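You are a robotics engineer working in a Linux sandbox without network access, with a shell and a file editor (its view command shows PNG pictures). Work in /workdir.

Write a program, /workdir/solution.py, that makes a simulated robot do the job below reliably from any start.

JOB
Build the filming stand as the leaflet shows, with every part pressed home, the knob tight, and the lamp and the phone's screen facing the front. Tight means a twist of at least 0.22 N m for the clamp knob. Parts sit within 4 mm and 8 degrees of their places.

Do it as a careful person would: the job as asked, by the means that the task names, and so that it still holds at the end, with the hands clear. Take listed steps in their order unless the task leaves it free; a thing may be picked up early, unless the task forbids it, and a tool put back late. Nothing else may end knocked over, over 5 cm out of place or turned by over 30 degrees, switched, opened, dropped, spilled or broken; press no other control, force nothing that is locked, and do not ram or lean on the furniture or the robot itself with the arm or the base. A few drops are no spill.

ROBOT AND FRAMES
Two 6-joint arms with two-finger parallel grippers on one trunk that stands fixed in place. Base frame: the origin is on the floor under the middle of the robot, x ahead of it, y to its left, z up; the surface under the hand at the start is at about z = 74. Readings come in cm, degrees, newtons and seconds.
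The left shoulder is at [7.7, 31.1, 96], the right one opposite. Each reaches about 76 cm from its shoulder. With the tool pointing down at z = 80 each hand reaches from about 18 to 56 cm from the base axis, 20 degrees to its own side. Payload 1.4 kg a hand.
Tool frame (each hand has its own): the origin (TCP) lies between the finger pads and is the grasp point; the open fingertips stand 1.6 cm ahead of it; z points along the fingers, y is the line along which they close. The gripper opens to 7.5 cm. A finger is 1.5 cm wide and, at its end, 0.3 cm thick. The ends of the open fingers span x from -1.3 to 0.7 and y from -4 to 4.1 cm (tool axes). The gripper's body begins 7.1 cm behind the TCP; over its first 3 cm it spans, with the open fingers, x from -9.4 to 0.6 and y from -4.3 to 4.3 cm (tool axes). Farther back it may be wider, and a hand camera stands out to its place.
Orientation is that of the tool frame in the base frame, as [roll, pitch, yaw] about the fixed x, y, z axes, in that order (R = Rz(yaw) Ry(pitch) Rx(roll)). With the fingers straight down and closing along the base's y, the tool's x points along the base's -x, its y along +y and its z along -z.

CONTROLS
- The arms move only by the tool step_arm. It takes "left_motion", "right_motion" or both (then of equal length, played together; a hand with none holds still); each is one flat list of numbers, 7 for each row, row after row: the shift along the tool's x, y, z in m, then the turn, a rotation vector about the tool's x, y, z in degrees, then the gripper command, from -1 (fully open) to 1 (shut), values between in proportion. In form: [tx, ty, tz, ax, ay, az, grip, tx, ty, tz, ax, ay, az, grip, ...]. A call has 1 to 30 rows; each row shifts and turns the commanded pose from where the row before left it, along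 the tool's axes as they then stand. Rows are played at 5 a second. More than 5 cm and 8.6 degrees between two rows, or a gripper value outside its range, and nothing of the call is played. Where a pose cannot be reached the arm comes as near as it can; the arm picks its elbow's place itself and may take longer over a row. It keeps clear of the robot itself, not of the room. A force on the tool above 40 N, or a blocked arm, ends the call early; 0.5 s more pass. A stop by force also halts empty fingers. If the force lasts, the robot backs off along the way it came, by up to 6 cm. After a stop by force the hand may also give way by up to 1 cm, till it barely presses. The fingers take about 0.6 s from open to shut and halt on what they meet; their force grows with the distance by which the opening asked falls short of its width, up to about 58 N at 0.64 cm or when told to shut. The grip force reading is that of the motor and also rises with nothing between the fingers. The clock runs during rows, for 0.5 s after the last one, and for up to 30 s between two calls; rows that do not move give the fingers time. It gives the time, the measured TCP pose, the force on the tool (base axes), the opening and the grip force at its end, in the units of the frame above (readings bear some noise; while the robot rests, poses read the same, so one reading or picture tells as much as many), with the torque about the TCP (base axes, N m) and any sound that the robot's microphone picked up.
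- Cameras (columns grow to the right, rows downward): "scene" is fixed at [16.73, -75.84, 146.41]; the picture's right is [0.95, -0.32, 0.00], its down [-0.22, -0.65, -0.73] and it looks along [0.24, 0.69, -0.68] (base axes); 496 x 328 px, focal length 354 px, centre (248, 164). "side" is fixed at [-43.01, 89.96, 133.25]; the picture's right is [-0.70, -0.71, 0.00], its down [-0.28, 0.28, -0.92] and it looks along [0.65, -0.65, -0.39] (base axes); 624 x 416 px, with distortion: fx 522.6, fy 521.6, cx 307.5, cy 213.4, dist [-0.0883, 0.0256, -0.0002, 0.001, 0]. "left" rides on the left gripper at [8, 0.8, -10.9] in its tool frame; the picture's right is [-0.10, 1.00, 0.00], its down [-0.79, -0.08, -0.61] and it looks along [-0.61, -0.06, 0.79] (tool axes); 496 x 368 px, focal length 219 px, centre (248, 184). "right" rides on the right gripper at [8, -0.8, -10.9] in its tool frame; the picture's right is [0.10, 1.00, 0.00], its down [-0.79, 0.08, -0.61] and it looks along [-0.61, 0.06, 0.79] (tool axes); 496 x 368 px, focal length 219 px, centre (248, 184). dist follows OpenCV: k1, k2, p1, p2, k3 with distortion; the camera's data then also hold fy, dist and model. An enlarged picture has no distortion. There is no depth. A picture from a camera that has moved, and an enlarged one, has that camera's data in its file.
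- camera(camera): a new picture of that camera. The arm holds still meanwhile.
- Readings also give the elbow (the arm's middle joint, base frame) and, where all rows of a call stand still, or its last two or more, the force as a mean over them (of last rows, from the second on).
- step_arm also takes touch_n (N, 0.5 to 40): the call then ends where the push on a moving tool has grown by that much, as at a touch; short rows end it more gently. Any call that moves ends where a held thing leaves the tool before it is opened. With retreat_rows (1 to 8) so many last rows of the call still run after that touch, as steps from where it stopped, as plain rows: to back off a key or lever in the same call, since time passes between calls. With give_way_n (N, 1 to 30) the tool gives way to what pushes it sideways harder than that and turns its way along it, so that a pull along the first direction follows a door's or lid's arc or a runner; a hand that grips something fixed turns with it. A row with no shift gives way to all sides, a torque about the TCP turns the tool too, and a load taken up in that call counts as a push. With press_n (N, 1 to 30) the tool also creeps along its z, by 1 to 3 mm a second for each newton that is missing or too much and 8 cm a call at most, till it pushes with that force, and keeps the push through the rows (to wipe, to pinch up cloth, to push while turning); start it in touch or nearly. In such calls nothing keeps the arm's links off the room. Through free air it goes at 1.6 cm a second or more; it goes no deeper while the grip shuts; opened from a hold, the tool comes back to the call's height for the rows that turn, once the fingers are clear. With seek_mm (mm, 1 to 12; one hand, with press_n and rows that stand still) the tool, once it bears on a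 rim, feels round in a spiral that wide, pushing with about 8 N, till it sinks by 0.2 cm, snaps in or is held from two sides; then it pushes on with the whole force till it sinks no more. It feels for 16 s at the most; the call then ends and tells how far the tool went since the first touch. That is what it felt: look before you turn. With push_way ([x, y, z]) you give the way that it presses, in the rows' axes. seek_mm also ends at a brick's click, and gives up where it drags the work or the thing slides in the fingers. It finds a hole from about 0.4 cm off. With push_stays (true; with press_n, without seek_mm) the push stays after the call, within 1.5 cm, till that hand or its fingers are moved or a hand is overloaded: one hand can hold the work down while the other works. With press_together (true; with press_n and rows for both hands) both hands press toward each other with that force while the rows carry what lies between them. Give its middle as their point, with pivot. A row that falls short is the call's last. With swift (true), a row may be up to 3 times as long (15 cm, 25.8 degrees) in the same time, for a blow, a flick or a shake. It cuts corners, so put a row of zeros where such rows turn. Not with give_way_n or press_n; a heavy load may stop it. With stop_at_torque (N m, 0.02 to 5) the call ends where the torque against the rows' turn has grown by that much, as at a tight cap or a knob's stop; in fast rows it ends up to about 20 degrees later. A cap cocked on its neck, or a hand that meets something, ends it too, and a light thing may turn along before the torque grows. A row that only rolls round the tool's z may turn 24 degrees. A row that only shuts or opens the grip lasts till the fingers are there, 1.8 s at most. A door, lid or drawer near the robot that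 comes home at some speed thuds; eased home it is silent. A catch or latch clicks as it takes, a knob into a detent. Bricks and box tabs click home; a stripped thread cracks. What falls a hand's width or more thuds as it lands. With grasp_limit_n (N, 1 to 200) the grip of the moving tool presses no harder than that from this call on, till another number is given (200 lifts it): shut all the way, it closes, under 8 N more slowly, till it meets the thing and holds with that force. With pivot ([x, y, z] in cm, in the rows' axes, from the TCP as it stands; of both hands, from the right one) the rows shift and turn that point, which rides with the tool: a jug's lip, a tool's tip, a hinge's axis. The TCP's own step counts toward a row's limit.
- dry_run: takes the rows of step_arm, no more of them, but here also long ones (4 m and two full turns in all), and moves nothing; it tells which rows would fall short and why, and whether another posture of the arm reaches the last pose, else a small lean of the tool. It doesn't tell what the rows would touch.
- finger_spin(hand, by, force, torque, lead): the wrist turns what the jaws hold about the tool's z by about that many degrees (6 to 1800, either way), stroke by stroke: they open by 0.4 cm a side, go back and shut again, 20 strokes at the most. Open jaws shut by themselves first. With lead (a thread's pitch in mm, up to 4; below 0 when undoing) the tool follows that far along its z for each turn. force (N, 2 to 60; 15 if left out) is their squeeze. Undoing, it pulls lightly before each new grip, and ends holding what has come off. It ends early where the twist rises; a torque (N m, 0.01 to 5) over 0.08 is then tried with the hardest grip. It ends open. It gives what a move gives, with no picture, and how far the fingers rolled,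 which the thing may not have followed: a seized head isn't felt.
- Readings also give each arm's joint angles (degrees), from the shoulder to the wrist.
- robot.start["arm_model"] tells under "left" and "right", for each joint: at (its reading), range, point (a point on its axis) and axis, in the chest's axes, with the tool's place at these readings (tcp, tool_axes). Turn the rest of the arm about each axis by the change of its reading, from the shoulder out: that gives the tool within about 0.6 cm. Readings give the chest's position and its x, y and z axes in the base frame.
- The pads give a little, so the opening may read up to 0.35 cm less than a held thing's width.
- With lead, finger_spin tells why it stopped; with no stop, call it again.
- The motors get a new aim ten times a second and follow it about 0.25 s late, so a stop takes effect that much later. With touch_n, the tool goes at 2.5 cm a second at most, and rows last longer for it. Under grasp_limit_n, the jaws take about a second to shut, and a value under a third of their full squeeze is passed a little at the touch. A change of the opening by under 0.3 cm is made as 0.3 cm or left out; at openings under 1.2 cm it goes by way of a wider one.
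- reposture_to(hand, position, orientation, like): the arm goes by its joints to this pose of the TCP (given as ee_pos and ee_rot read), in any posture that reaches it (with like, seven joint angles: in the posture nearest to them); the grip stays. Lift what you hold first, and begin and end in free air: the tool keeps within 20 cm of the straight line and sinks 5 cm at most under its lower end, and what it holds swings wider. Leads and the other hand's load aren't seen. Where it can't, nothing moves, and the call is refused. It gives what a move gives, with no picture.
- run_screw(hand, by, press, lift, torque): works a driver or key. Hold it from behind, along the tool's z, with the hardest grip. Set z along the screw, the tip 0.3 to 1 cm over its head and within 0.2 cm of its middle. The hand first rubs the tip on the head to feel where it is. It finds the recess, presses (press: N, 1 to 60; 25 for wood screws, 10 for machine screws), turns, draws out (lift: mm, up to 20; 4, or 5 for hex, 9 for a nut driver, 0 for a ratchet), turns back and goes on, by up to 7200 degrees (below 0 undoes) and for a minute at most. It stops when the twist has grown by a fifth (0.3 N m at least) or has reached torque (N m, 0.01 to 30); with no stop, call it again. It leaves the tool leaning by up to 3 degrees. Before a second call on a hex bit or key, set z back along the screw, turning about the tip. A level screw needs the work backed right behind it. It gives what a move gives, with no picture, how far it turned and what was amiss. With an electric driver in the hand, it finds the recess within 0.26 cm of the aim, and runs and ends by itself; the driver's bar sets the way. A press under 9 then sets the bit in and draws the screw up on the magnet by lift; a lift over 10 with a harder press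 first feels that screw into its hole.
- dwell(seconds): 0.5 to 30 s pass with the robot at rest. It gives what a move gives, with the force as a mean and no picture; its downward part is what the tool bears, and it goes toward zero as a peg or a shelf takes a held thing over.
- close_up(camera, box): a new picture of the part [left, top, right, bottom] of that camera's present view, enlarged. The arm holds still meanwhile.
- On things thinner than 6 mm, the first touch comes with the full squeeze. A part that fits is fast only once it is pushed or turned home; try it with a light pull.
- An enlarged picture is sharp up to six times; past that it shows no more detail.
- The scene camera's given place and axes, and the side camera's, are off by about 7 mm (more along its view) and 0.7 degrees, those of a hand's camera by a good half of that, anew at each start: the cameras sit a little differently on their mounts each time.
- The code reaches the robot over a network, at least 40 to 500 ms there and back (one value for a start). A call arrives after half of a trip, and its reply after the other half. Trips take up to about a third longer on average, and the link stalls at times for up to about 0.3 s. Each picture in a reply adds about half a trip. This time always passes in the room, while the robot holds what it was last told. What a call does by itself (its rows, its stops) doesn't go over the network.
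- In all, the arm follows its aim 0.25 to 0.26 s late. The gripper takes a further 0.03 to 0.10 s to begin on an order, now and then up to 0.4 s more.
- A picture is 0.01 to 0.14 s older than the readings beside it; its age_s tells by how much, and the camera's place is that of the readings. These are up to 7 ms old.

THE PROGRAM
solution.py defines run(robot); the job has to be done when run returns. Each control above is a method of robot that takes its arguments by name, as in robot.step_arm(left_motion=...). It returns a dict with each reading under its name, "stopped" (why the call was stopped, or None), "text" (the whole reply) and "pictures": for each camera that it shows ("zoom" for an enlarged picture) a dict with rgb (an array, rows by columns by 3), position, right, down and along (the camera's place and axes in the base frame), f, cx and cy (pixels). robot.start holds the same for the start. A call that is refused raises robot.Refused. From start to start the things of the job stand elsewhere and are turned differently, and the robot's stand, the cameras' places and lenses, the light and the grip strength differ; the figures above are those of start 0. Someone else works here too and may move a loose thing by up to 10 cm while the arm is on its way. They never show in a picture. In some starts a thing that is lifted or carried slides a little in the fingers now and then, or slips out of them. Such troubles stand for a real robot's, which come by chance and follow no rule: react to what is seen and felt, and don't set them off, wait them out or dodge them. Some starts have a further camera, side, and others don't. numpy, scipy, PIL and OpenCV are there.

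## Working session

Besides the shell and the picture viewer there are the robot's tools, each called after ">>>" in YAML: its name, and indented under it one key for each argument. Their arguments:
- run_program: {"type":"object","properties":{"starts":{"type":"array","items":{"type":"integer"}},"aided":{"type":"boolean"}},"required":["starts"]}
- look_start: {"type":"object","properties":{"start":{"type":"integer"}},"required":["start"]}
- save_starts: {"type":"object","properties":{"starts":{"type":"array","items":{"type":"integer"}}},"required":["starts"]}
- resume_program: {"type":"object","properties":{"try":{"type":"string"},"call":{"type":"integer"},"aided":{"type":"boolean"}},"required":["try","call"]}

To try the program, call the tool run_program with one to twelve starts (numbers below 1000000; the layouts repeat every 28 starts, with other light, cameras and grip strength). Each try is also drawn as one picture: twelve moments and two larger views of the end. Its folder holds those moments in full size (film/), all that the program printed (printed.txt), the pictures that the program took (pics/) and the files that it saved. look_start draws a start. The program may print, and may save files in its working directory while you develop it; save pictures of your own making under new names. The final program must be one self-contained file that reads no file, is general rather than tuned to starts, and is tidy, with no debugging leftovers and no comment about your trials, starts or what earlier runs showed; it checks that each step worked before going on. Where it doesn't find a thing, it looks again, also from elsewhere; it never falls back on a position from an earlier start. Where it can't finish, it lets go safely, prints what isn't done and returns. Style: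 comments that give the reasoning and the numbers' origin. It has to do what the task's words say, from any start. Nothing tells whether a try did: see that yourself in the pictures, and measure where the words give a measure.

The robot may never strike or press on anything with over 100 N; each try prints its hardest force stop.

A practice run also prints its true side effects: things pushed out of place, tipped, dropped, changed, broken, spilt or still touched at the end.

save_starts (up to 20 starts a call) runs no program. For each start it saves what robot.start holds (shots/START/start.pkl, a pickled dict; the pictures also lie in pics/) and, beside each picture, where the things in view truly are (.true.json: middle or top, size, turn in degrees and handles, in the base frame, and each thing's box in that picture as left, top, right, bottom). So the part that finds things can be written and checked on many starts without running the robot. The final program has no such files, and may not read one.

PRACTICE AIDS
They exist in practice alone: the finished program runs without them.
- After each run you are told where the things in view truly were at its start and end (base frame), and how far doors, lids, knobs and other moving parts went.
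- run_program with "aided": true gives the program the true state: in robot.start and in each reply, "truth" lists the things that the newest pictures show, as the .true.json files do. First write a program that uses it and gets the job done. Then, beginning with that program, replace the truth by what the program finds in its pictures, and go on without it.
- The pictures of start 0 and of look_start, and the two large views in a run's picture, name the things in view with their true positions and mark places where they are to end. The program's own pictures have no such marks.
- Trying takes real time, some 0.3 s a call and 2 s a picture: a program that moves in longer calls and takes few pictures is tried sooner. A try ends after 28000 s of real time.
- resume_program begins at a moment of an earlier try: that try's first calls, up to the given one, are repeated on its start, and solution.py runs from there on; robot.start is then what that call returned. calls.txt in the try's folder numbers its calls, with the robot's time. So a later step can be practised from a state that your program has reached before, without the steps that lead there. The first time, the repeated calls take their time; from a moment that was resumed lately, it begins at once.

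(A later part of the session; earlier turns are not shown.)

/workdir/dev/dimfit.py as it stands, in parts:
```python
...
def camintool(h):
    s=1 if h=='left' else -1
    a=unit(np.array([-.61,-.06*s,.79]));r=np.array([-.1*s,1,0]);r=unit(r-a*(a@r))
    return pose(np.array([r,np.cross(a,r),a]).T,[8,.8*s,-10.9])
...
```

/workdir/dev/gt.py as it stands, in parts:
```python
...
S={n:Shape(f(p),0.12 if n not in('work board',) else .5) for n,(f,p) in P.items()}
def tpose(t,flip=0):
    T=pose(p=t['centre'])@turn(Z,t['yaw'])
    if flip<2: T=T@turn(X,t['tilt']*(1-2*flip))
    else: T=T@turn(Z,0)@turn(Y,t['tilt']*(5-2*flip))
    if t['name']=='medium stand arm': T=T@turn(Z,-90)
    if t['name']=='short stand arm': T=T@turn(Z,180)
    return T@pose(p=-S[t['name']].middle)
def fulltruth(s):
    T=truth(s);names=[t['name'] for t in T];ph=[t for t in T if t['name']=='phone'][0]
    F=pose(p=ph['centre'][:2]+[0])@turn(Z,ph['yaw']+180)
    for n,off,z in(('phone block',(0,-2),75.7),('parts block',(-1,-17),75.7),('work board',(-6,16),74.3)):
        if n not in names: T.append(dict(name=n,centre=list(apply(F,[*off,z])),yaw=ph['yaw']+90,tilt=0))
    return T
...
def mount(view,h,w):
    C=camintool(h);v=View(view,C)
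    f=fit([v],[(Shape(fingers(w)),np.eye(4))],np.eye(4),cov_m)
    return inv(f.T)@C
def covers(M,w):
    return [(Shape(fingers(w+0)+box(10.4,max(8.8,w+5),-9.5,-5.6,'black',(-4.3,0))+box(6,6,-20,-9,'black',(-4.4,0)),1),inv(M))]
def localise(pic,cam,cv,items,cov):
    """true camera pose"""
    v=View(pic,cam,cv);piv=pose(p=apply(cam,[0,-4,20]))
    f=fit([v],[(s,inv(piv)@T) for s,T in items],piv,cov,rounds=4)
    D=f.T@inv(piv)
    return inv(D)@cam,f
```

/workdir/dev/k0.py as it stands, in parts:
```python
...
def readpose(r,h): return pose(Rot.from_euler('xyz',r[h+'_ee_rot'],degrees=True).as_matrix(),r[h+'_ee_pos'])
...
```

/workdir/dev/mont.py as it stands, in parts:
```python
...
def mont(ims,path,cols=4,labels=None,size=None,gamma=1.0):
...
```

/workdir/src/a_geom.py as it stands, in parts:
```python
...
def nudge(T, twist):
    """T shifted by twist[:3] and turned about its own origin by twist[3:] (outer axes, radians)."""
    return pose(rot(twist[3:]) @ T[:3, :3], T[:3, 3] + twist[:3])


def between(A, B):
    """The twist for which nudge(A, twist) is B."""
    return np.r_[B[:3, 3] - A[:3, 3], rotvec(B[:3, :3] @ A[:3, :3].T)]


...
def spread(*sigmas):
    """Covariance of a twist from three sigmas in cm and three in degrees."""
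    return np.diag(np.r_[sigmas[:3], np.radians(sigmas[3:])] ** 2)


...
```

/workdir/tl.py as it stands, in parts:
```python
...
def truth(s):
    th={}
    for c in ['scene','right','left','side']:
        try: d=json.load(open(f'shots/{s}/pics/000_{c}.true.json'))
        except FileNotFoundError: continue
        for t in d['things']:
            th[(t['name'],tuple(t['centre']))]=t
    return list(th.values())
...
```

```bash
cd /workdir; cat dev/k0.py dev/parts0.py dev/gt.py dev/dimfit.py dev/fitdims.py dev/dbg.py dev/mont.py
```

```text
import numpy as np, pickle, time
from scipy.spatial.transform import Rotation as Rot
def rv(v): return Rot.from_rotvec(v).as_matrix()
def logr(R): return Rot.from_matrix(R).as_rotvec()
def pose(R=np.eye(3),p=(0,0,0)):
    T=np.eye(4);T[:3,:3]=R;T[:3,3]=p;return T
def inv(T): return pose(T[:3,:3].T,-T[:3,:3].T@T[:3,3])
def Rx(a): return rv([np.radians(a),0,0])
def Ry(a): return rv([0,np.radians(a),0])
def Rz(a): return rv([0,0,np.radians(a)])
def readpose(r,h): return pose(Rot.from_euler('xyz',r[h+'_ee_rot'],degrees=True).as_matrix(),r[h+'_ee_pos'])
J=[0,1,3,4,5,6]
class Kin:
    def __init__(s,start,h):
        m=start['arm_model'][h]; s.h=h
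        s.at=np.array(m['at'])[J]; s.rng=np.array(m['range'])[J]
        s.pt=np.array(m['point'])[J]+[0,0,96.]; s.ax=np.array(m['axis'])[J]; s.ax/=np.linalg.norm(s.ax,axis=1)[:,None]
        R=np.array(m['tool_axes']).T; u,_,v=np.linalg.svd(R)
        s.T0=pose(u@v,np.array(m['tcp'])+[0,0,96.])
    def fk(s,q,jac=False):
        T=np.eye(4);Jm=[]
        for p,a,d in zip(s.pt,s.ax,np.radians(q-s.at)):
            Jm.append((T[:3,:3]@p+T[:3,3],T[:3,:3]@a))
            R=rv(a*d);T=T@pose(R,p-R@p)
        T=T@s.T0
        if jac: return T,np.array([np.r_[np.cross(a,T[:3,3]-p),a] for p,a in Jm]).T
        return T
    def ik(s,T,q):
        q=np.array(q,float)
        for i in range(60):
            F,Jm=s.fk(q,True)
            e=np.r_[T[:3,3]-F[:3,3],20*logr(T[:3,:3]@F[:3,:3].T)];Jm[3:]*=20
            if np.abs(e).max()<1e-4: return q
            d=np.linalg.solve(Jm.T@Jm+0.05*np.eye(6),Jm.T@e); d*=min(1,0.3/np.abs(d).max())
            q=np.clip(q+np.degrees(d),s.rng[:,0],s.rng[:,1])
        return None
class Hand:
    def __init__(s,robot,h):
        s.robot=robot;s.h=h;s.k=Kin(robot.start,h) if 'arm_model' in robot.start else Kin(pickle.load(open('/workdir/shots/0/start.pkl','rb')),h)
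        s.r=robot.start;s.C=readpose(s.r,h);s.g=-1
    @property
    def q(s): return np.array(s.r[s.h+'_joint angles'])[J]
    @property
    def T(s): return readpose(s.r,s.h)
    def play(s,poses,**kw):
        for i in range(0,len(poses),30):
            rows=[]
            for P in poses[i:i+30]:
                D=inv(s.C)@P; rows+=list(D[:3,3]/100)+list(np.degrees(logr(D[:3,:3])))+[s.g]; s.C=P
            s.r=s.robot.step_arm(**{s.h+'_motion':[float(x) for x in rows]},**kw)
            if s.r['stopped']: break
        return s.r
    def goq(s,q1,still=1,**kw):
        q0=s.k.ik(s.C,s.q)
        for n in range(1,200):
            P=[s.k.fk(q0+(q1-q0)*i/n) for i in range(n+1)]
            D=[inv(a)@b for a,b in zip(P,P[1:])]
            if all(np.linalg.norm(d[:3,3])<4 and np.linalg.norm(logr(d[:3,:3]))<np.radians(8) for d in D): break
        return s.play(P[1:]+[P[-1]]*still,**kw)
    def go(s,T,**kw):
        q=s.k.ik(T,s.q)
        if q is None: print('no ik');return None
        return s.goq(q,**kw)
    def line(s,T,step=3,still=1,**kw):
        D=inv(s.C)@T;w=logr(D[:3,:3]);n=int(max(np.linalg.norm(D[:3,3])/step,np.degrees(np.linalg.norm(w))/7))+1
        return s.play([s.C@pose(rv(w*i/n),D[:3,3]*i/n) for i in range(1,n+1)]+[T]*still,**kw)
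def campose(p): return pose(np.array([p['right'],p['down'],p['along']]).T,p['position'])
def camintool(h):
    s=1 if h=='left' else -1
    a=np.array([-.61,-.06*s,.79]);a/=np.linalg.norm(a);r=np.array([-.1*s,1,0]);r-=a*(a@r);r/=np.linalg.norm(r)
    return pose(np.array([r,np.cross(a,r),a]).T,[8,.8*s,-10.9])
def down(yaw=0,pitch=0): return Rz(yaw)@Ry(-pitch)@np.diag([-1.,1,-1])
def lookpose(H,target,d,az,el,row=95,zmin=84):
    """tool pose whose camera sees target at picture row `row`, from distance d, looking toward azimuth az, elevation el (90 = straight down)"""
    X=camintool(H.h);v=X[:3,:3]@np.array([0,(row-184)/219.4,1]);v/=np.linalg.norm(v)
    a0=np.degrees(np.arctan2(-v[0],v[2]))
    R=down(az,90-el-a0);p=np.array(target)-d*R@v-R@X[:3,3]
    T=pose(R,p)
    return T if p[2]>zmin else None
def proj(pic,P):
    c=(np.array(P)-pic['position'])@np.array([pic['right'],pic['down'],pic['along']]).T
    return c[...,:2]/c[...,2:]*pic['f']+[pic['cx'],pic['cy']]
def zoom(robot,h,uv,z):
    w,hh=496/z,368/z
    l=int(np.clip(uv[0]-w/2,0,496-w));t=int(np.clip(uv[1]-hh/2,0,368-hh))
    return robot.close_up(camera=h,box=[l,t,l+int(w),t+int(hh)])
import sys; sys.path.insert(0,'/workdir/src')
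from a_geom import *
def arm(L,col): return (lambda p: walls((3.4,3.4),(p['hole'],)*2,0,2.0,col)+box(L-1.7-p['head']/2,p['bw'],p['b0'],p['b1'],col,((L+1.7-p['head']/2)/2,0))+walls((p['head'],)*2,(p['h2'],)*2,0,p['hh'],col,(L,0)), dict(hole=2.1,head=2.4,bw=1.8,b0=0.02,b1=1.4,h2=1.25,hh=2.0))
def rotx(solids,T): return [Solid(apply(T,s.corners),s.colour,s.radius) for s in solids]
P={
'stand base':(lambda p: box(20,14,0,p['t'],'dark',radius=0.2)+walls((p['so'],)*2,(p['si'],)*2,p['t'],3.4,'dark',(0,p['sy']))+walls((p['fx'],p['fy']),(p['ix'],p['iy']),p['t'],p['fz'],'black',(p['cx'],p['cy']))+box(p['lw'],p['ld'],p['t'],p['t']+.02,'white',(p['lx'],p['ly'])),
  dict(t=1.0,so=3.8,si=2.05,sy=2.5,fx=3.7,fy=5.5,ix=3.1,iy=4.9,fz=1.5,cx=7.0,cy=-3.4,lw=6,ld=2,lx=-5.5,ly=-5.5)),
'spacer sleeve':(lambda p: walls((p['o'],)*2,(p['hole'],)*2,0,1.8,'black'),dict(o=3.2,hole=2.1)),
'short stand arm':arm(7.5,'red'),'long stand arm':arm(11.5,'blue'),'medium stand arm':arm(8.0,'yellow'),
'clamp knob':(lambda p: lathe([(p['r'],0),(p['r'],p['h']),(p['r2'],2.0)],'black'),dict(r=1.8,h=1.85,r2=1.65)),
'shutter remote':(lambda p: box(3.0,4.8,0,p['h'],'white',radius=p['rr'])+lathe([(p['r'],p['h']),(p['r'],1.6)],'red',(0,p['y'])),dict(h=1.5,rr=0.25,r=0.85,y=-0.5)),
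'square column':(lambda p: box(p['f'],p['f'],0,p['c0'],'metal')+box(3.2,3.2,p['c0'],p['c1'],'metal')+lathe([(p['s']/2**.5,p['c1']),(p['s']/2**.5,p['s1']),(p['s2']/2**.5,p['s3'])],'metal',sides=4)+lathe([(p['r'],p['s3']),(p['r'],15.6)],'metal',sides=12),dict(f=2.0,c0=2.2,c1=2.6,s=2.0,s1=13.7,s2=1.7,s3=14.0,r=0.4)),
'microphone':(lambda p: box(p['f'],p['f'],0,p['c0'],'black',radius=.05)+box(2.2,2.2,p['c0'],p['c1'],'black',radius=.08)+lathe([(p['r'],p['c1']),(p['r'],p['h']),(p['r2'],6.1)],'metal'),dict(f=1.2,c0=1.4,c1=2.5,r=0.8,h=5.8,r2=0.65)),
'video lamp':(lambda p: box(p['f'],p['f'],0,p['c0'],'black',radius=.05)+box(p['cw'],2.2,p['c0'],p['c1'],'black',radius=.08)+box(6.4,p['t'],p['c1'],6.6,'black',radius=p['rr'])+box(p['lw'],.04,p['l0'],p['l1'],'white',(0,-p['t']/2-.02)),dict(f=1.2,c0=1.4,c1=2.0,cw=2.2,t=1.8,rr=0.25,lw=5.8,l0=2.3,l1=6.3)),
'phone cradle':(lambda p: box(p['f'],p['f'],0,p['c0'],'black',radius=.05)+box(15.6,1.8,p['c0'],p['c1'],'light')+walls((15.6,1.8),(p['ix'],p['iy']),p['c1'],3.4,'light'),dict(f=1.2,c0=1.4,c1=1.9,ix=14.9,iy=1.0)),
'foam windscreen':(lambda p: lathe([(p['r0'],0),(p['r1'],p['z1']),(p['r1'],p['z2']),(p['r3'],p['z3']),(p['r4'],4.0)],'orange'),dict(r0=1.3,r1=1.55,z1=.6,z2=2.8,r3=1.3,z3=3.55,r4=.6)),
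'phone':(lambda p: box(14.8,p['t'],0,7.1,'purple',radius=p['rr']),dict(t=.9,rr=.35)),
'phone block':(lambda p: box(7,18,0,2.2,'wood'),{}),
'parts block':(lambda p: box(11,19,0,2.2,'wood'),{}),
'work board':(lambda p: box(84,35,0,.6,'mat'),{}),
}
def fingers(w):
    out=[]
    for s in(-1,1):
        def ring(z,x1,x0,t):
            g=w/2-.035+.05*(1.33-z)
            return [(x1,s*g,z),(x0,s*g,z),(x1,s*(w/2+t),z),(x0,s*(w/2+t*.8),z)]
        r0=ring(1.33,.62,-.5,.29);r1=ring(-1.2,.6,-2.9,.76);r2=ring(-5.6,.8,-6.6,2.39)
        out+=[Solid(r0+r1,'black'),Solid(r1+r2,'black')]
    return out
from dimfit import *
from parts0 import P,fingers
from tl import truth
from k0 import readpose
S={n:Shape(f(p),0.12 if n not in('work board',) else .5) for n,(f,p) in P.items()}
def tpose(t,flip=0):
    T=pose(p=t['centre'])@turn(Z,t['yaw'])
    if flip<2: T=T@turn(X,t['tilt']*(1-2*flip))
    else: T=T@turn(Z,0)@turn(Y,t['tilt']*(5-2*flip))
    if t['name']=='medium stand arm': T=T@turn(Z,-90)
    if t['name']=='short stand arm': T=T@turn(Z,180)
    return T@pose(p=-S[t['name']].middle)
def fulltruth(s):
    T=truth(s);names=[t['name'] for t in T];ph=[t for t in T if t['name']=='phone'][0]
    F=pose(p=ph['centre'][:2]+[0])@turn(Z,ph['yaw']+180)
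    for n,off,z in(('phone block',(0,-2),75.7),('parts block',(-1,-17),75.7),('work board',(-6,16),74.3)):
        if n not in names: T.append(dict(name=n,centre=list(apply(F,[*off,z])),yaw=ph['yaw']+90,tilt=0))
    return T
cov_m=spread(.4,.3,.5,.3,.3,.3)
def mount(view,h,w):
    C=camintool(h);v=View(view,C)
    f=fit([v],[(Shape(fingers(w)),np.eye(4))],np.eye(4),cov_m)
    return inv(f.T)@C
def covers(M,w):
    return [(Shape(fingers(w+0)+box(10.4,max(8.8,w+5),-9.5,-5.6,'black',(-4.3,0))+box(6,6,-20,-9,'black',(-4.4,0)),1),inv(M))]
def localise(pic,cam,cv,items,cov):
    """true camera pose"""
    v=View(pic,cam,cv);piv=pose(p=apply(cam,[0,-4,20]))
    f=fit([v],[(s,inv(piv)@T) for s,T in items],piv,cov,rounds=4)
    D=f.T@inv(piv)
    return inv(D)@cam,f
from dbg import *
from scipy.spatial import cKDTree
def camintool(h):
    s=1 if h=='left' else -1
    a=unit(np.array([-.61,-.06*s,.79]));r=np.array([-.1*s,1,0]);r=unit(r-a*(a@r))
    return pose(np.array([r,np.cross(a,r),a]).T,[8,.8*s,-10.9])
def dimfit(build,p,obs,free=None,iters=6,sig=(4,3,2,1.5,1.2,1.2),psig=0.15,step=0.12,verbose=True):
    """obs: list of dict(views=[(view,arg)],T,T0,cov,others). build(p,arg)->solids"""
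    p=dict(p);free=list(free if free is not None else p);p0=dict(p)
    for it in range(iters):
        cache={}
        def shp(k,arg):
            if (k,arg) not in cache:
                q=dict(p)
                if k: q[k]+=0.004
                cache[k,arg]=Shape(build(q,arg),step)
            return cache[k,arg]
        n=len(free);H=np.eye(n)/psig**2;g=np.array([(p0[k]-p[k])/psig**2 for k in free]);back=[];ws=[];rs=[]
        for o in obs:
            T=o['T'];A=[];B=[];R=[];W=[]
            for v,arg in o['views']:
                e=Edges(v,[(shp(None,arg),T)],o.get('others',()),12,5)
                if e.count<5: continue
                w,r=match(e.offset,e.strength,np.zeros(e.count),np.full(e.count,sig[min(it,len(sig)-1)]))
                if 'sel' in o: w=w*o['sel'](apply(inv(T),e.points))
                eye=apply(inv(T),v.camera[:3,3]);P=apply(inv(T),e.points);al=shp(None,arg).along[e.index];Bv=[]
                for k in free:
                    Q,D,_,_=shp(k,arg).outline(eye)
                    fe=lambda D:(D[:,:,None]*D[:,None,:]).reshape(-1,9)
                    j=cKDTree(np.c_[Q,fe(D)]).query(np.c_[P,fe(al)])[1]
                    d=Q[j]-P;d-=D[j]*(d*D[j]).sum(1)[:,None];d[np.linalg.norm(d,axis=1)>0.012]=0
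                    Bv.append(((v.project(apply(T,P+d))-e.pixels)*e.normal).sum(1)/0.004)
                A.append(e.jacobian(T[:3,3]));B.append(np.array(Bv).T.reshape(e.count,n));R.append(r);W.append(w*min(1,60/e.count))
                ws.append(w.mean());rs.append(np.sqrt((w*np.minimum(r*r,100)).sum()/(w.sum()+1e-9)))
            if not A: back.append(None);continue
            A,B,R,W=np.vstack(A),np.vstack(B),np.concatenate(R),np.concatenate(W)/0.7**2
            Pr=np.linalg.inv(o['cov']);Haa=(A.T*W)@A+Pr;Hab=(A.T*W)@B;ga=(A.T*W)@R+Pr@between(T,o['T0'])
            Hi=np.linalg.inv(Haa);H+=(B.T*W)@B-Hab.T@Hi@Hab;g=g+(B.T*W)@R-Hab.T@Hi@ga;back.append((Hi,Hab,ga))
        d=np.linalg.solve(H,g) if n else np.zeros(0)
        for k,x in zip(free,d): p[k]+=x
        for o,b in zip(obs,back):
            if b: o['T']=nudge(o['T'],b[0]@(b[2]-b[1]@d))
    if verbose:
        sd=np.sqrt(np.diag(np.linalg.inv(H))) if n else []
        print('  support %.2f rms %.2f'%(np.mean(ws),np.mean(rs)),' '.join(f"{k}={p[k]:.3f}({s*1000:.0f})" for k,s in zip(free,sd)))
    return p
from gt import *
import json,os
D=pickle.load(open('dev/loc.pkl','rb'))
def run(name,starts=(2,4,15),free=None,show=4):
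    f,p=P[name];obs=[]
    for s in starts:
        T=fulltruth(s)
        for t in [t for t in T if t['name']==name]:
            E=[e for e in D if e['s']==s and e['name']==name and e['t']['centre']==t['centre'] and e['f']>.4]
            if not E: continue
            others=[(S[u['name']],tpose(u)) for u in T if u is not t and u['tilt']<3 and u['name']!='work board']
            vs=[View(e['zoom'],e['cam'],covers(e['M'],7.5)) for e in E]
            c=[]
            for fl in ([0] if t['tilt']<20 else [0,1]):
              for yaw in ([0] if t['tilt']<20 else [0,90]):
                T0=tpose(dict(t,yaw=t['yaw']+yaw),fl)
                for roll in ([0,180] if name=='video lamp' else [0]):
                    T1=T0@turn(Z,roll)
                    c.append(fit(vs,[(S[name],np.eye(4))],T1,spread(.15,.15,.1,1,1,2),others))
            b=max(c,key=lambda f:f.support)
            for v in vs:
                g=fit([v],[(S[name],np.eye(4))],b.T,spread(.1,.1,.1,.4,.4,.4),others)
                obs.append(dict(views=[(v,0)],T=g.T,T0=b.T,cov=spread(.07,.07,.07,.3,.3,.3),others=others))
    print(name,len(obs))
    for k in range(2): p=dimfit(lambda q,a:f(q),p,obs,free,sig=(6,5,3,2,1.5,1.5) if k==0 else (2,1.5),iters=6 if k==0 else 3,verbose=k==1)
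    sh=Shape(f(p))
    return [draw(o['views'][0][0],[(sh,o['T'])],o['others']) for o in obs[-show:]]
if __name__=='__main__':
    ims=[]
    for n in sys.argv[1:]: ims+=run(n,show=2 if len(sys.argv)>5 else 4)
    mont(ims,'v/a.png',4)
import sys; sys.path[:0]=['/workdir/src','/workdir/dev']
from b_vision import *
from mont import mont
import pickle,time
np.set_printoptions(precision=2,suppress=True,linewidth=200)
def campose(p):
    R=np.array([p['right'],p['down'],p['along']]).T;u,_,v=np.linalg.svd(R)
    return pose(u@v,p['position'])
def draw(view,items,others=(),k=1,img=None,col=None,gamma=0.7):
    im=cv2.resize((255*(view.rgb/255.)**gamma).astype(np.uint8),None,fx=k,fy=k,interpolation=cv2.INTER_CUBIC) if img is None else img
    if not len(items): return im
    e=Edges(view,list(items),others,6,4)
    if e.count:
        w,_=match(e.offset,e.strength,np.zeros(e.count),np.full(e.count,1.5))
        for p,ww in zip(e.pixels,w):
            q=np.round((p+.5)*k-.5).astype(int)
            cv2.circle(im,tuple(map(int,q)),1,col or ((0,255,0) if ww>.3 else (255,0,255)),-1)
    return im
import cv2,numpy as np
def mont(ims,path,cols=4,labels=None,size=None,gamma=1.0):
    out=[]
    for k,i in enumerate(ims):
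        i=i.copy()
        if size: i=cv2.resize(i,size,interpolation=cv2.INTER_AREA if size[0]<i.shape[1] else cv2.INTER_CUBIC)
        if gamma!=1: i=(255*(i/255.)**gamma).astype(np.uint8)
        i=np.ascontiguousarray(i[...,::-1])
        if labels: cv2.putText(i,str(labels[k]),(3,14),0,0.5,(0,255,255),1)
        out.append(i)
    while len(out)%cols: out.append(out[0]*0)
    cv2.imwrite(path,np.vstack([np.hstack(out[i:i+cols]) for i in range(0,len(out),cols)]))
```

View /workdir/start0/pics/000_scene.png

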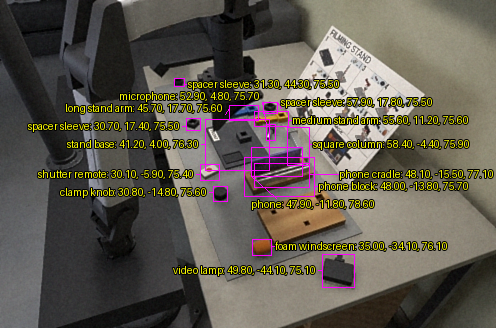

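```bash
cd /workdir; cat solution.py; cat tl.py; ./py -c "
from tl import truth
for t in truth(0): print(t)
"; ls shots/0 shots/0/pics
```

```text
import sys; sys.path.insert(0,'/workdir/dev')
from k0 import *
def run(robot):
    Hs={h:Hand(robot,h) for h in('left','right')}; log=[];rng=np.random.default_rng(1)
    things={t['name']:t for t in robot.start['truth']}
    home={'left':pose(down(0),[28,42,98]),'right':pose(down(0),[28,-42,98])}
    for h in Hs: Hs[h].go(home[h])
    def shot(H,name,c,z):
        h=H.h;r=robot.camera(camera=h);p=r['pictures'][h]
        zz=zoom(robot,h,proj(p,c),z)['pictures']['zoom'] if z else None
        log.append(dict(h=h,name=name,t=things.get(name),read={k:v for k,v in H.r.items() if k not in('pictures','text')},wide=p,zoom=zz,C=H.C.copy()))
    b=things['stand base'];B=pose(Rz(b['yaw']),b['centre']);col=things['square column'];K=pose(Rz(col['yaw']),col['centre']);ph=np.array(things['phone']['centre'])
    tg=[('stand base',(B@[6.8,-3.4,0,1])[:3],4),('stand base',(B@[0,2.5,1,1])[:3],4),('square column',(K@[0,6,0,1])[:3],3.5),('square column',(K@[0,-6,0,1])[:3],3.5),
        ('foam windscreen',None,4),('microphone',None,4),('video lamp',None,3),('phone cradle',None,2),('phone',None,2),('parts block',ph+[-1,-17,-2],1.8)]
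    for h in Hs:
      H=Hs[h];sg=1 if h=='left' else -1
      if h=='right':
        for name,c,z in tg:
          c=np.array(things[name]['centre']) if c is None else c;n=0
          for tries in range(200):
            az=np.degrees(np.arctan2(c[1]+30,c[0]-6))+(-100,0,100,-50)[n]+rng.uniform(-1,1)*(20+tries/3)
            T=lookpose(H,c,rng.uniform(20,28),az,rng.uniform(35,70),row=rng.uniform(80,130),zmin=86)
            if T is None or T[0,3]<20 or T[0,3]>58 or (T@[9,0,-12,1])[2]<88 or (T@[9,0,-12,1])[0]>58 or H.k.ik(T,H.q) is None: continue
            H.go(T,still=3);shot(H,name,c,z);n+=1
            if n==4: break
      n=0
      while n<30:
        R=Rz(rng.uniform(-30,30)-sg*25)@Rx(rng.uniform(-30,30))@down(0,rng.uniform(-10,55))@Rz(rng.uniform(-100,100))
        T=pose(R,[rng.uniform(28,55),sg*rng.uniform(-5,40),rng.uniform(87,97)])
        c=T@camintool(h);v=c[:3,:3]@[0,-.4,1];g=c[:3,3]-v*(c[2,3]-75)/v[2]
        if v[2]>-.6 or not(28<g[0]<62 and -40<g[1]<35) or c[2,3]<90 or H.k.ik(T,H.q) is None: continue
        H.go(T,still=3);shot(H,'rand',g,0);n+=1
        if n%6==0:
            q=H.k.ik(T,H.q)
            for s in(1,-1):
                H.goq(np.clip(q+s*np.array([4,-3,-3,4,4,4]),H.k.rng[:,0],H.k.rng[:,1]));H.goq(q,still=3);shot(H,'back%d'%s,g,0)
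      H.go(home[h])
    pickle.dump(log,open('log.pkl','wb'))
import json,glob,sys
def truth(s):
    th={}
    for c in ['scene','right','left','side']:
        try: d=json.load(open(f'shots/{s}/pics/000_{c}.true.json'))
        except FileNotFoundError: continue
        for t in d['things']:
            th[(t['name'],tuple(t['centre']))]=t
    return list(th.values())
if __name__=='__main__':
  for s in map(int,sys.argv[1:]):
    print('start',s)
    for t in sorted(truth(s),key=lambda t:t['name']):
        print('  ',{k:v for k,v in t.items() if k!='box'})
{'name': 'stand base', 'centre': [41.2, 4.0, 76.3], 'size': [20.0, 14.0, 3.4], 'yaw': -88.0, 'tilt': 0, 'foot_top_z': [74.6, 78.0], 'box': [272, 218, 329, 262]}
{'name': 'spacer sleeve', 'centre': [30.7, 17.4, 75.5], 'size': [3.2, 3.2, 1.8], 'yaw': 132.0, 'tilt': 0, 'foot_top_z': [74.6, 76.4], 'box': [303, 262, 318, 276]}
{'name': 'short stand arm', 'centre': [42.8, 33.6, 75.6], 'size': [10.4, 3.4, 2.0], 'yaw': 75.0, 'tilt': 0, 'foot_top_z': [74.6, 76.6], 'box': [195, 264, 244, 289]}
{'name': 'spacer sleeve', 'centre': [57.9, 17.8, 75.5], 'size': [3.2, 3.2, 1.8], 'yaw': -154.0, 'tilt': 0, 'foot_top_z': [74.6, 76.4], 'box': [227, 227, 244, 240]}
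{'name': 'long stand arm', 'centre': [45.7, 17.7, 75.6], 'size': [14.4, 3.4, 2.0], 'yaw': -178.0, 'tilt': 0, 'foot_top_z': [74.6, 76.6], 'box': [242, 234, 290, 263]}
{'name': 'spacer sleeve', 'centre': [31.3, 44.3, 75.5], 'size': [3.2, 3.2, 1.8], 'yaw': -21.0, 'tilt': 0, 'foot_top_z': [74.6, 76.4], 'box': [200, 307, 220, 326]}
{'name': 'medium stand arm', 'centre': [55.6, 11.2, 75.6], 'size': [3.4, 10.9, 2.0], 'yaw': -93.0, 'tilt': 0, 'foot_top_z': [74.6, 76.6], 'box': [244, 217, 277, 239]}
{'name': 'phone', 'centre': [47.9, -11.8, 78.6], 'size': [14.8, 0.9, 7.1], 'yaw': -178.0, 'tilt': 0, 'foot_top_z': [75.1, 82.2], 'box': [320, 185, 328, 205]}
{'name': 'shutter remote', 'centre': [30.1, -5.9, 75.4], 'size': [3.0, 4.8, 1.6], 'yaw': 109.0, 'tilt': 0, 'foot_top_z': [74.6, 76.2], 'box': [370, 232, 388, 244]}
{'name': 'square column', 'centre': [58.4, -4.4, 75.9], 'size': [3.2, 3.2, 15.6], 'yaw': -95.0, 'tilt': 93, 'foot_top_z': [73.9, 77.9], 'box': [273, 200, 314, 219]}
{'name': 'clamp knob', 'centre': [30.8, -14.8, 75.6], 'size': [3.6, 3.6, 2.0], 'yaw': 2.0, 'tilt': 0, 'foot_top_z': [74.6, 76.6], 'box': [388, 221, 403, 233]}
{'name': 'microphone', 'centre': [52.9, 4.8, 75.7], 'size': [2.2, 2.2, 6.1], 'yaw': -126.0, 'tilt': 95, 'foot_top_z': [74.3, 77.0], 'box': [274, 219, 297, 229]}
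{'name': 'foam windscreen', 'centre': [35.0, -34.1, 76.1], 'size': [3.1, 3.1, 4.0], 'yaw': -1.0, 'tilt': 89, 'foot_top_z': [74.5, 77.7], 'box': [416, 195, 431, 208]}
{'name': 'video lamp', 'centre': [49.8, -44.1, 75.1], 'size': [6.4, 2.2, 6.6], 'yaw': -35.0, 'tilt': 91, 'foot_top_z': [73.9, 76.2], 'box': [393, 179, 416, 191]}
{'name': 'phone cradle', 'centre': [48.1, -15.5, 77.1], 'size': [15.6, 1.8, 3.4], 'yaw': 2.0, 'tilt': 0, 'foot_top_z': [75.4, 78.8], 'box': [366, 202, 373, 213]}
{'name': 'phone block', 'centre': [48.0, -13.8, 75.7], 'size': [7.0, 18.0, 2.2], 'yaw': -88.0, 'tilt': 0, 'foot_top_z': [74.6, 76.8], 'box': [314, 200, 378, 222]}
shots/0:
pics
start.pkl

shots/0/pics:
000_left.json
000_left.png
000_left.true.json
000_right.json
000_right.png
000_right.true.json
000_scene.json
000_scene.png
000_scene.true.json
000_side.json
000_side.png
000_side.true.json
```

```bash
cd /workdir; cat > dev/t1.py <<'E'
from gt import *
for s in (12,19):
    L=pickle.load(open(f'runs/008_start{s}/log.pkl','rb'))
    Z=[e for e in L if e['zoom'] is not None]
    print(s,len(L),len(Z))
    mont([e['zoom']['rgb'] for e in Z[:20]],f'v/z{s}a.png',4,[f"{i} {e['name']}" for i,e in enumerate(Z[:20])],gamma=.6,size=(400,297))
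    mont([e['zoom']['rgb'] for e in Z[20:]],f'v/z{s}b.png',4,[f"{i+20} {e['name']}" for i,e in enumerate(Z[20:])],gamma=.6,size=(400,297))
E
./py dev/t1.py
```

```text
12 118 38
19 120 40
```

View /workdir/v/z12a.png

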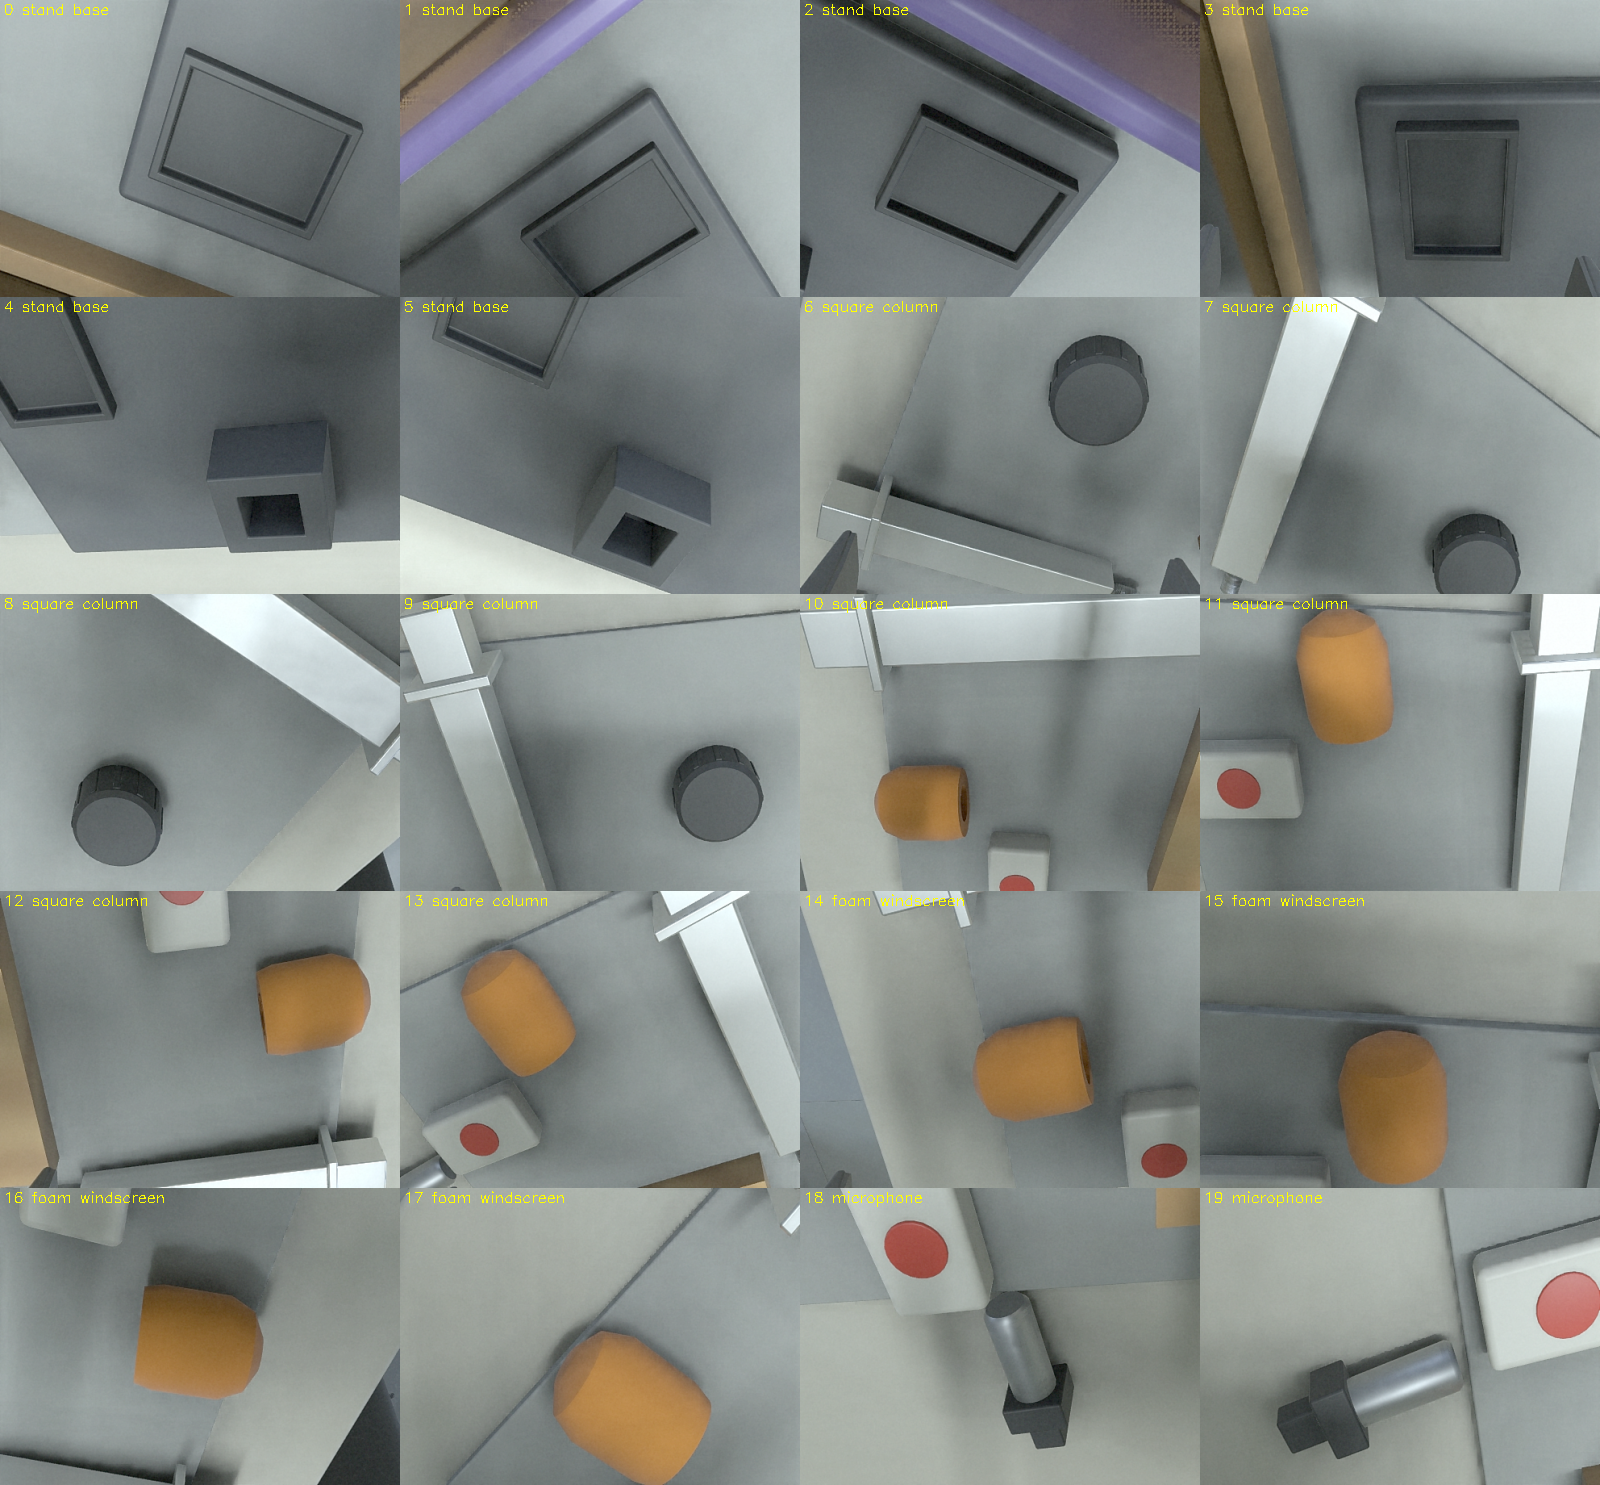

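View /workdir/v/z12b.png

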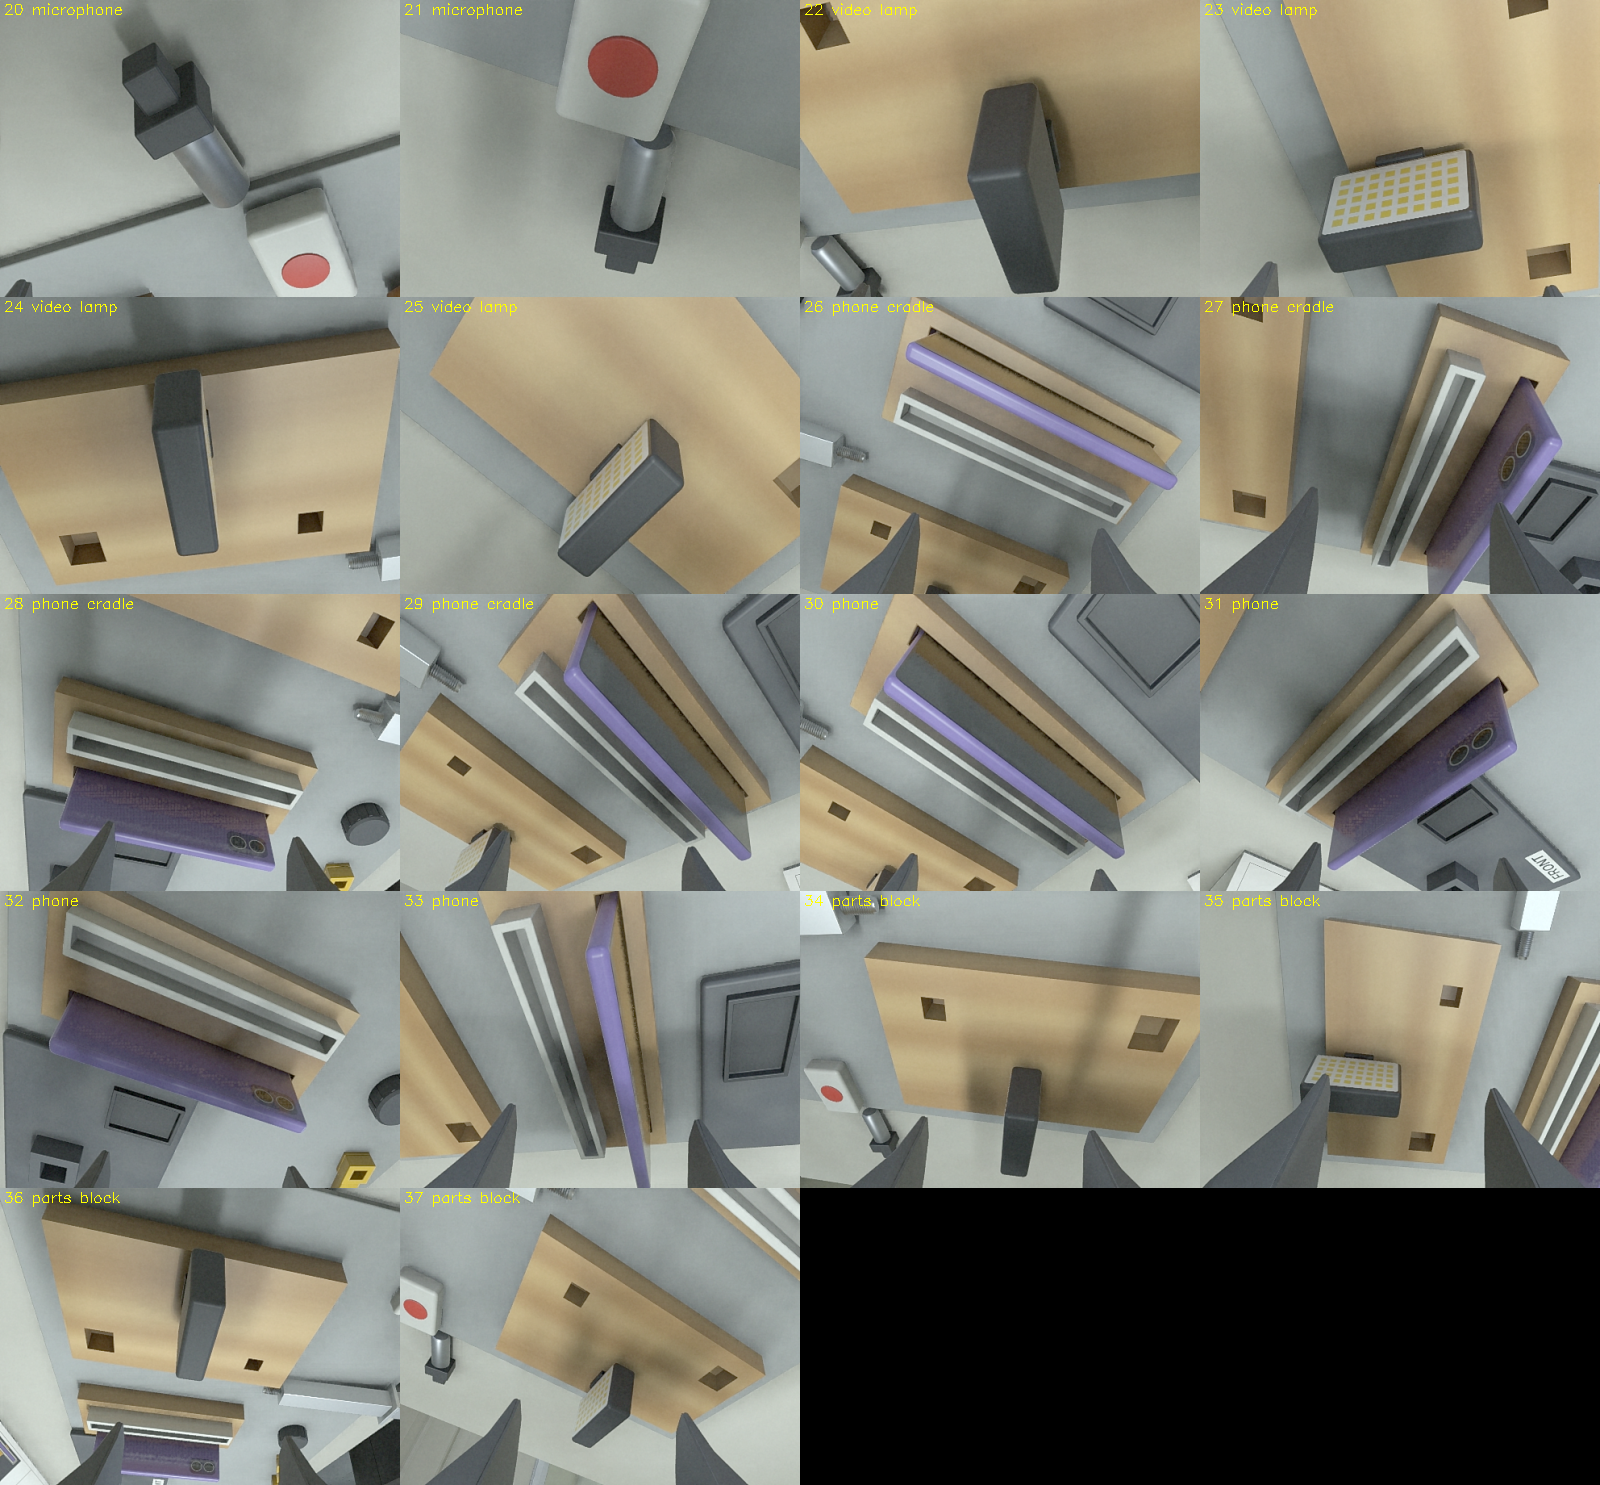

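```bash
cd /workdir; ./py - <<'E'
import re
s=open('dev/parts0.py').read()
s=s.replace("dict(hole=2.1,head=2.4,bw=1.8,b0=0.02,b1=1.4,h2=1.25,hh=2.0)","dict(hole=2.11,head=2.37,bw=1.76,b0=0.0,b1=1.57,h2=1.29,hh=1.98)")
s=s.replace("dict(t=1.0,so=3.8,si=2.05,sy=2.5,fx=3.7,fy=5.5,ix=3.1,iy=4.9,fz=1.5,cx=7.0,cy=-3.4,lw=6,ld=2,lx=-5.5,ly=-5.5)","dict(t=1.2,so=3.8,si=2.09,sy=2.5,fx=3.7,fy=5.5,ix=3.1,iy=4.9,fz=1.65,cx=6.8,cy=-3.4,lw=6.05,ld=1.82,lx=-5.49,ly=-5.4)")
s=s.replace("dict(o=3.2,hole=2.1)","dict(o=3.17,hole=2.11)").replace("dict(r=1.8,h=1.85,r2=1.65)","dict(r=1.82,h=1.76,r2=1.62)").replace("dict(h=1.5,rr=0.25,r=0.85,y=-0.5)","dict(h=1.56,rr=0.28,r=0.91,y=0)")
open('dev/parts0.py','w').write(s)
E
cat > dev/t2.py <<'E'
from gt import *
out=[]
for s in (12,19):
    L=pickle.load(open(f'runs/008_start{s}/log.pkl','rb'))
    T=fulltruth(s)
    items=[(S[t['name']],tpose(t)) for t in T if t['tilt']<2 and t['name'] not in('video lamp',)]
    for h in('left','right'):
        E=[e for e in L if e['h']==h]
        Ms=[mount(e['wide'],h,7.5) for e in E[::4]]
        C=camintool(h);d=np.array([between(C,M) for M in Ms]);M=nudge(C,np.median(d,0))
        print(s,h,np.median(d,0)*[1,1,1,57,57,57],d.std(0)*[1,1,1,57,57,57])
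        cv=covers(M,7.5)
        for e in E:
            R=readpose(e['read'],h)
            best=None
            for k in range(2):
                cam,f=localise(e['wide'],R@M,cv,items,spread(1,1,.7,2.5,2.5,2.5))
                if best is None or f.support>best[1].support: best=cam,f
            cam,f=best
            out.append(dict(e,s=s,M=M,cam=cam,f=f.support,n=f.count,cov=f.cov,R=R))
        print(np.array([o['f'] for o in out[-len(E):]]))
pickle.dump(out,open('dev/loc8.pkl','wb'))
E
time ./py dev/t2.py
```

```text
12 left [ 0.22  0.12 -0.09  0.15 -0.34  0.01] [0.04 0.02 0.06 0.07 0.16 0.04]
[0.65 0.65 0.69 0.71 0.69 0.73 0.73 0.7  0.72 0.75 0.67 0.64 0.64 0.68 0.67 0.68 0.71 0.72 0.7  0.73 0.72 0.71 0.7  0.71 0.64 0.67 0.68 0.63 0.71 0.7  0.7  0.7  0.63 0.68 0.69 0.7  0.7  0.69 0.69
 0.69]
12 right [ 0.6  -0.13 -0.07  0.13  0.06  0.2 ] [0.05 0.02 0.07 0.06 0.16 0.07]
[0.65 0.64 0.64 0.7  0.71 0.65 0.68 0.61 0.68 0.65 0.64 0.65 0.65 0.63 0.59 0.63 0.68 0.57 0.49 0.71 0.67 0.63 0.65 0.71 0.69 0.63 0.67 0.62 0.71 0.7  0.72 0.62 0.68 0.63 0.7  0.72 0.64 0.63 0.63
 0.6  0.65 0.68 0.62 0.66 0.65 0.65 0.69 0.67 0.66 0.67 0.57 0.62 0.62 0.54 0.72 0.65 0.63 0.66 0.62 0.63 0.63 0.63 0.58 0.62 0.61 0.65 0.61 0.61 0.6  0.61 0.67 0.69 0.56 0.38 0.59 0.7  0.41 0.7 ]
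19 left [-0.48 -0.12  0.27  0.11 -0.29 -0.09] [0.02 0.06 0.05 0.14 0.06 0.17]
[0.57 0.62 0.51 0.63 0.63 0.61 0.58 0.6  0.67 0.65 0.65 0.61 0.61 0.61 0.6  0.61 0.67 0.49 0.56 0.65 0.59 0.68 0.69 0.67 0.63 0.6  0.65 0.62 0.63 0.57 0.51 0.61 0.61 0.62 0.68 0.55 0.65 0.65 0.65
 0.66]
19 right [-0.29 -0.53  0.15  0.25 -0.16 -0.02] [0.03 0.06 0.04 0.15 0.11 0.2 ]
[0.47 0.67 0.65 0.45 0.68 0.65 0.66 0.69 0.65 0.74 0.65 0.63 0.73 0.7  0.65 0.69 0.62 0.54 0.55 0.64 0.65 0.72 0.67 0.64 0.55 0.   0.49 0.   0.52 0.74 0.7  0.36 0.51 0.76 0.68 0.61 0.56 0.71 0.61
 0.46 0.61 0.92 0.69 0.63 0.57 0.52 0.67 0.53 0.49 0.7  0.54 0.69 0.63 0.61 0.59 0.68 0.68 0.64 0.65 0.84 0.72 0.7  0.72 0.7  0.67 0.   0.71 0.66 0.48 0.55 0.56 0.65 0.69 0.75 0.62 0.69 0.78 0.68
 0.7  0.68]
real	0m37.543s
user	0m37.047s
sys	0m0.389s
```

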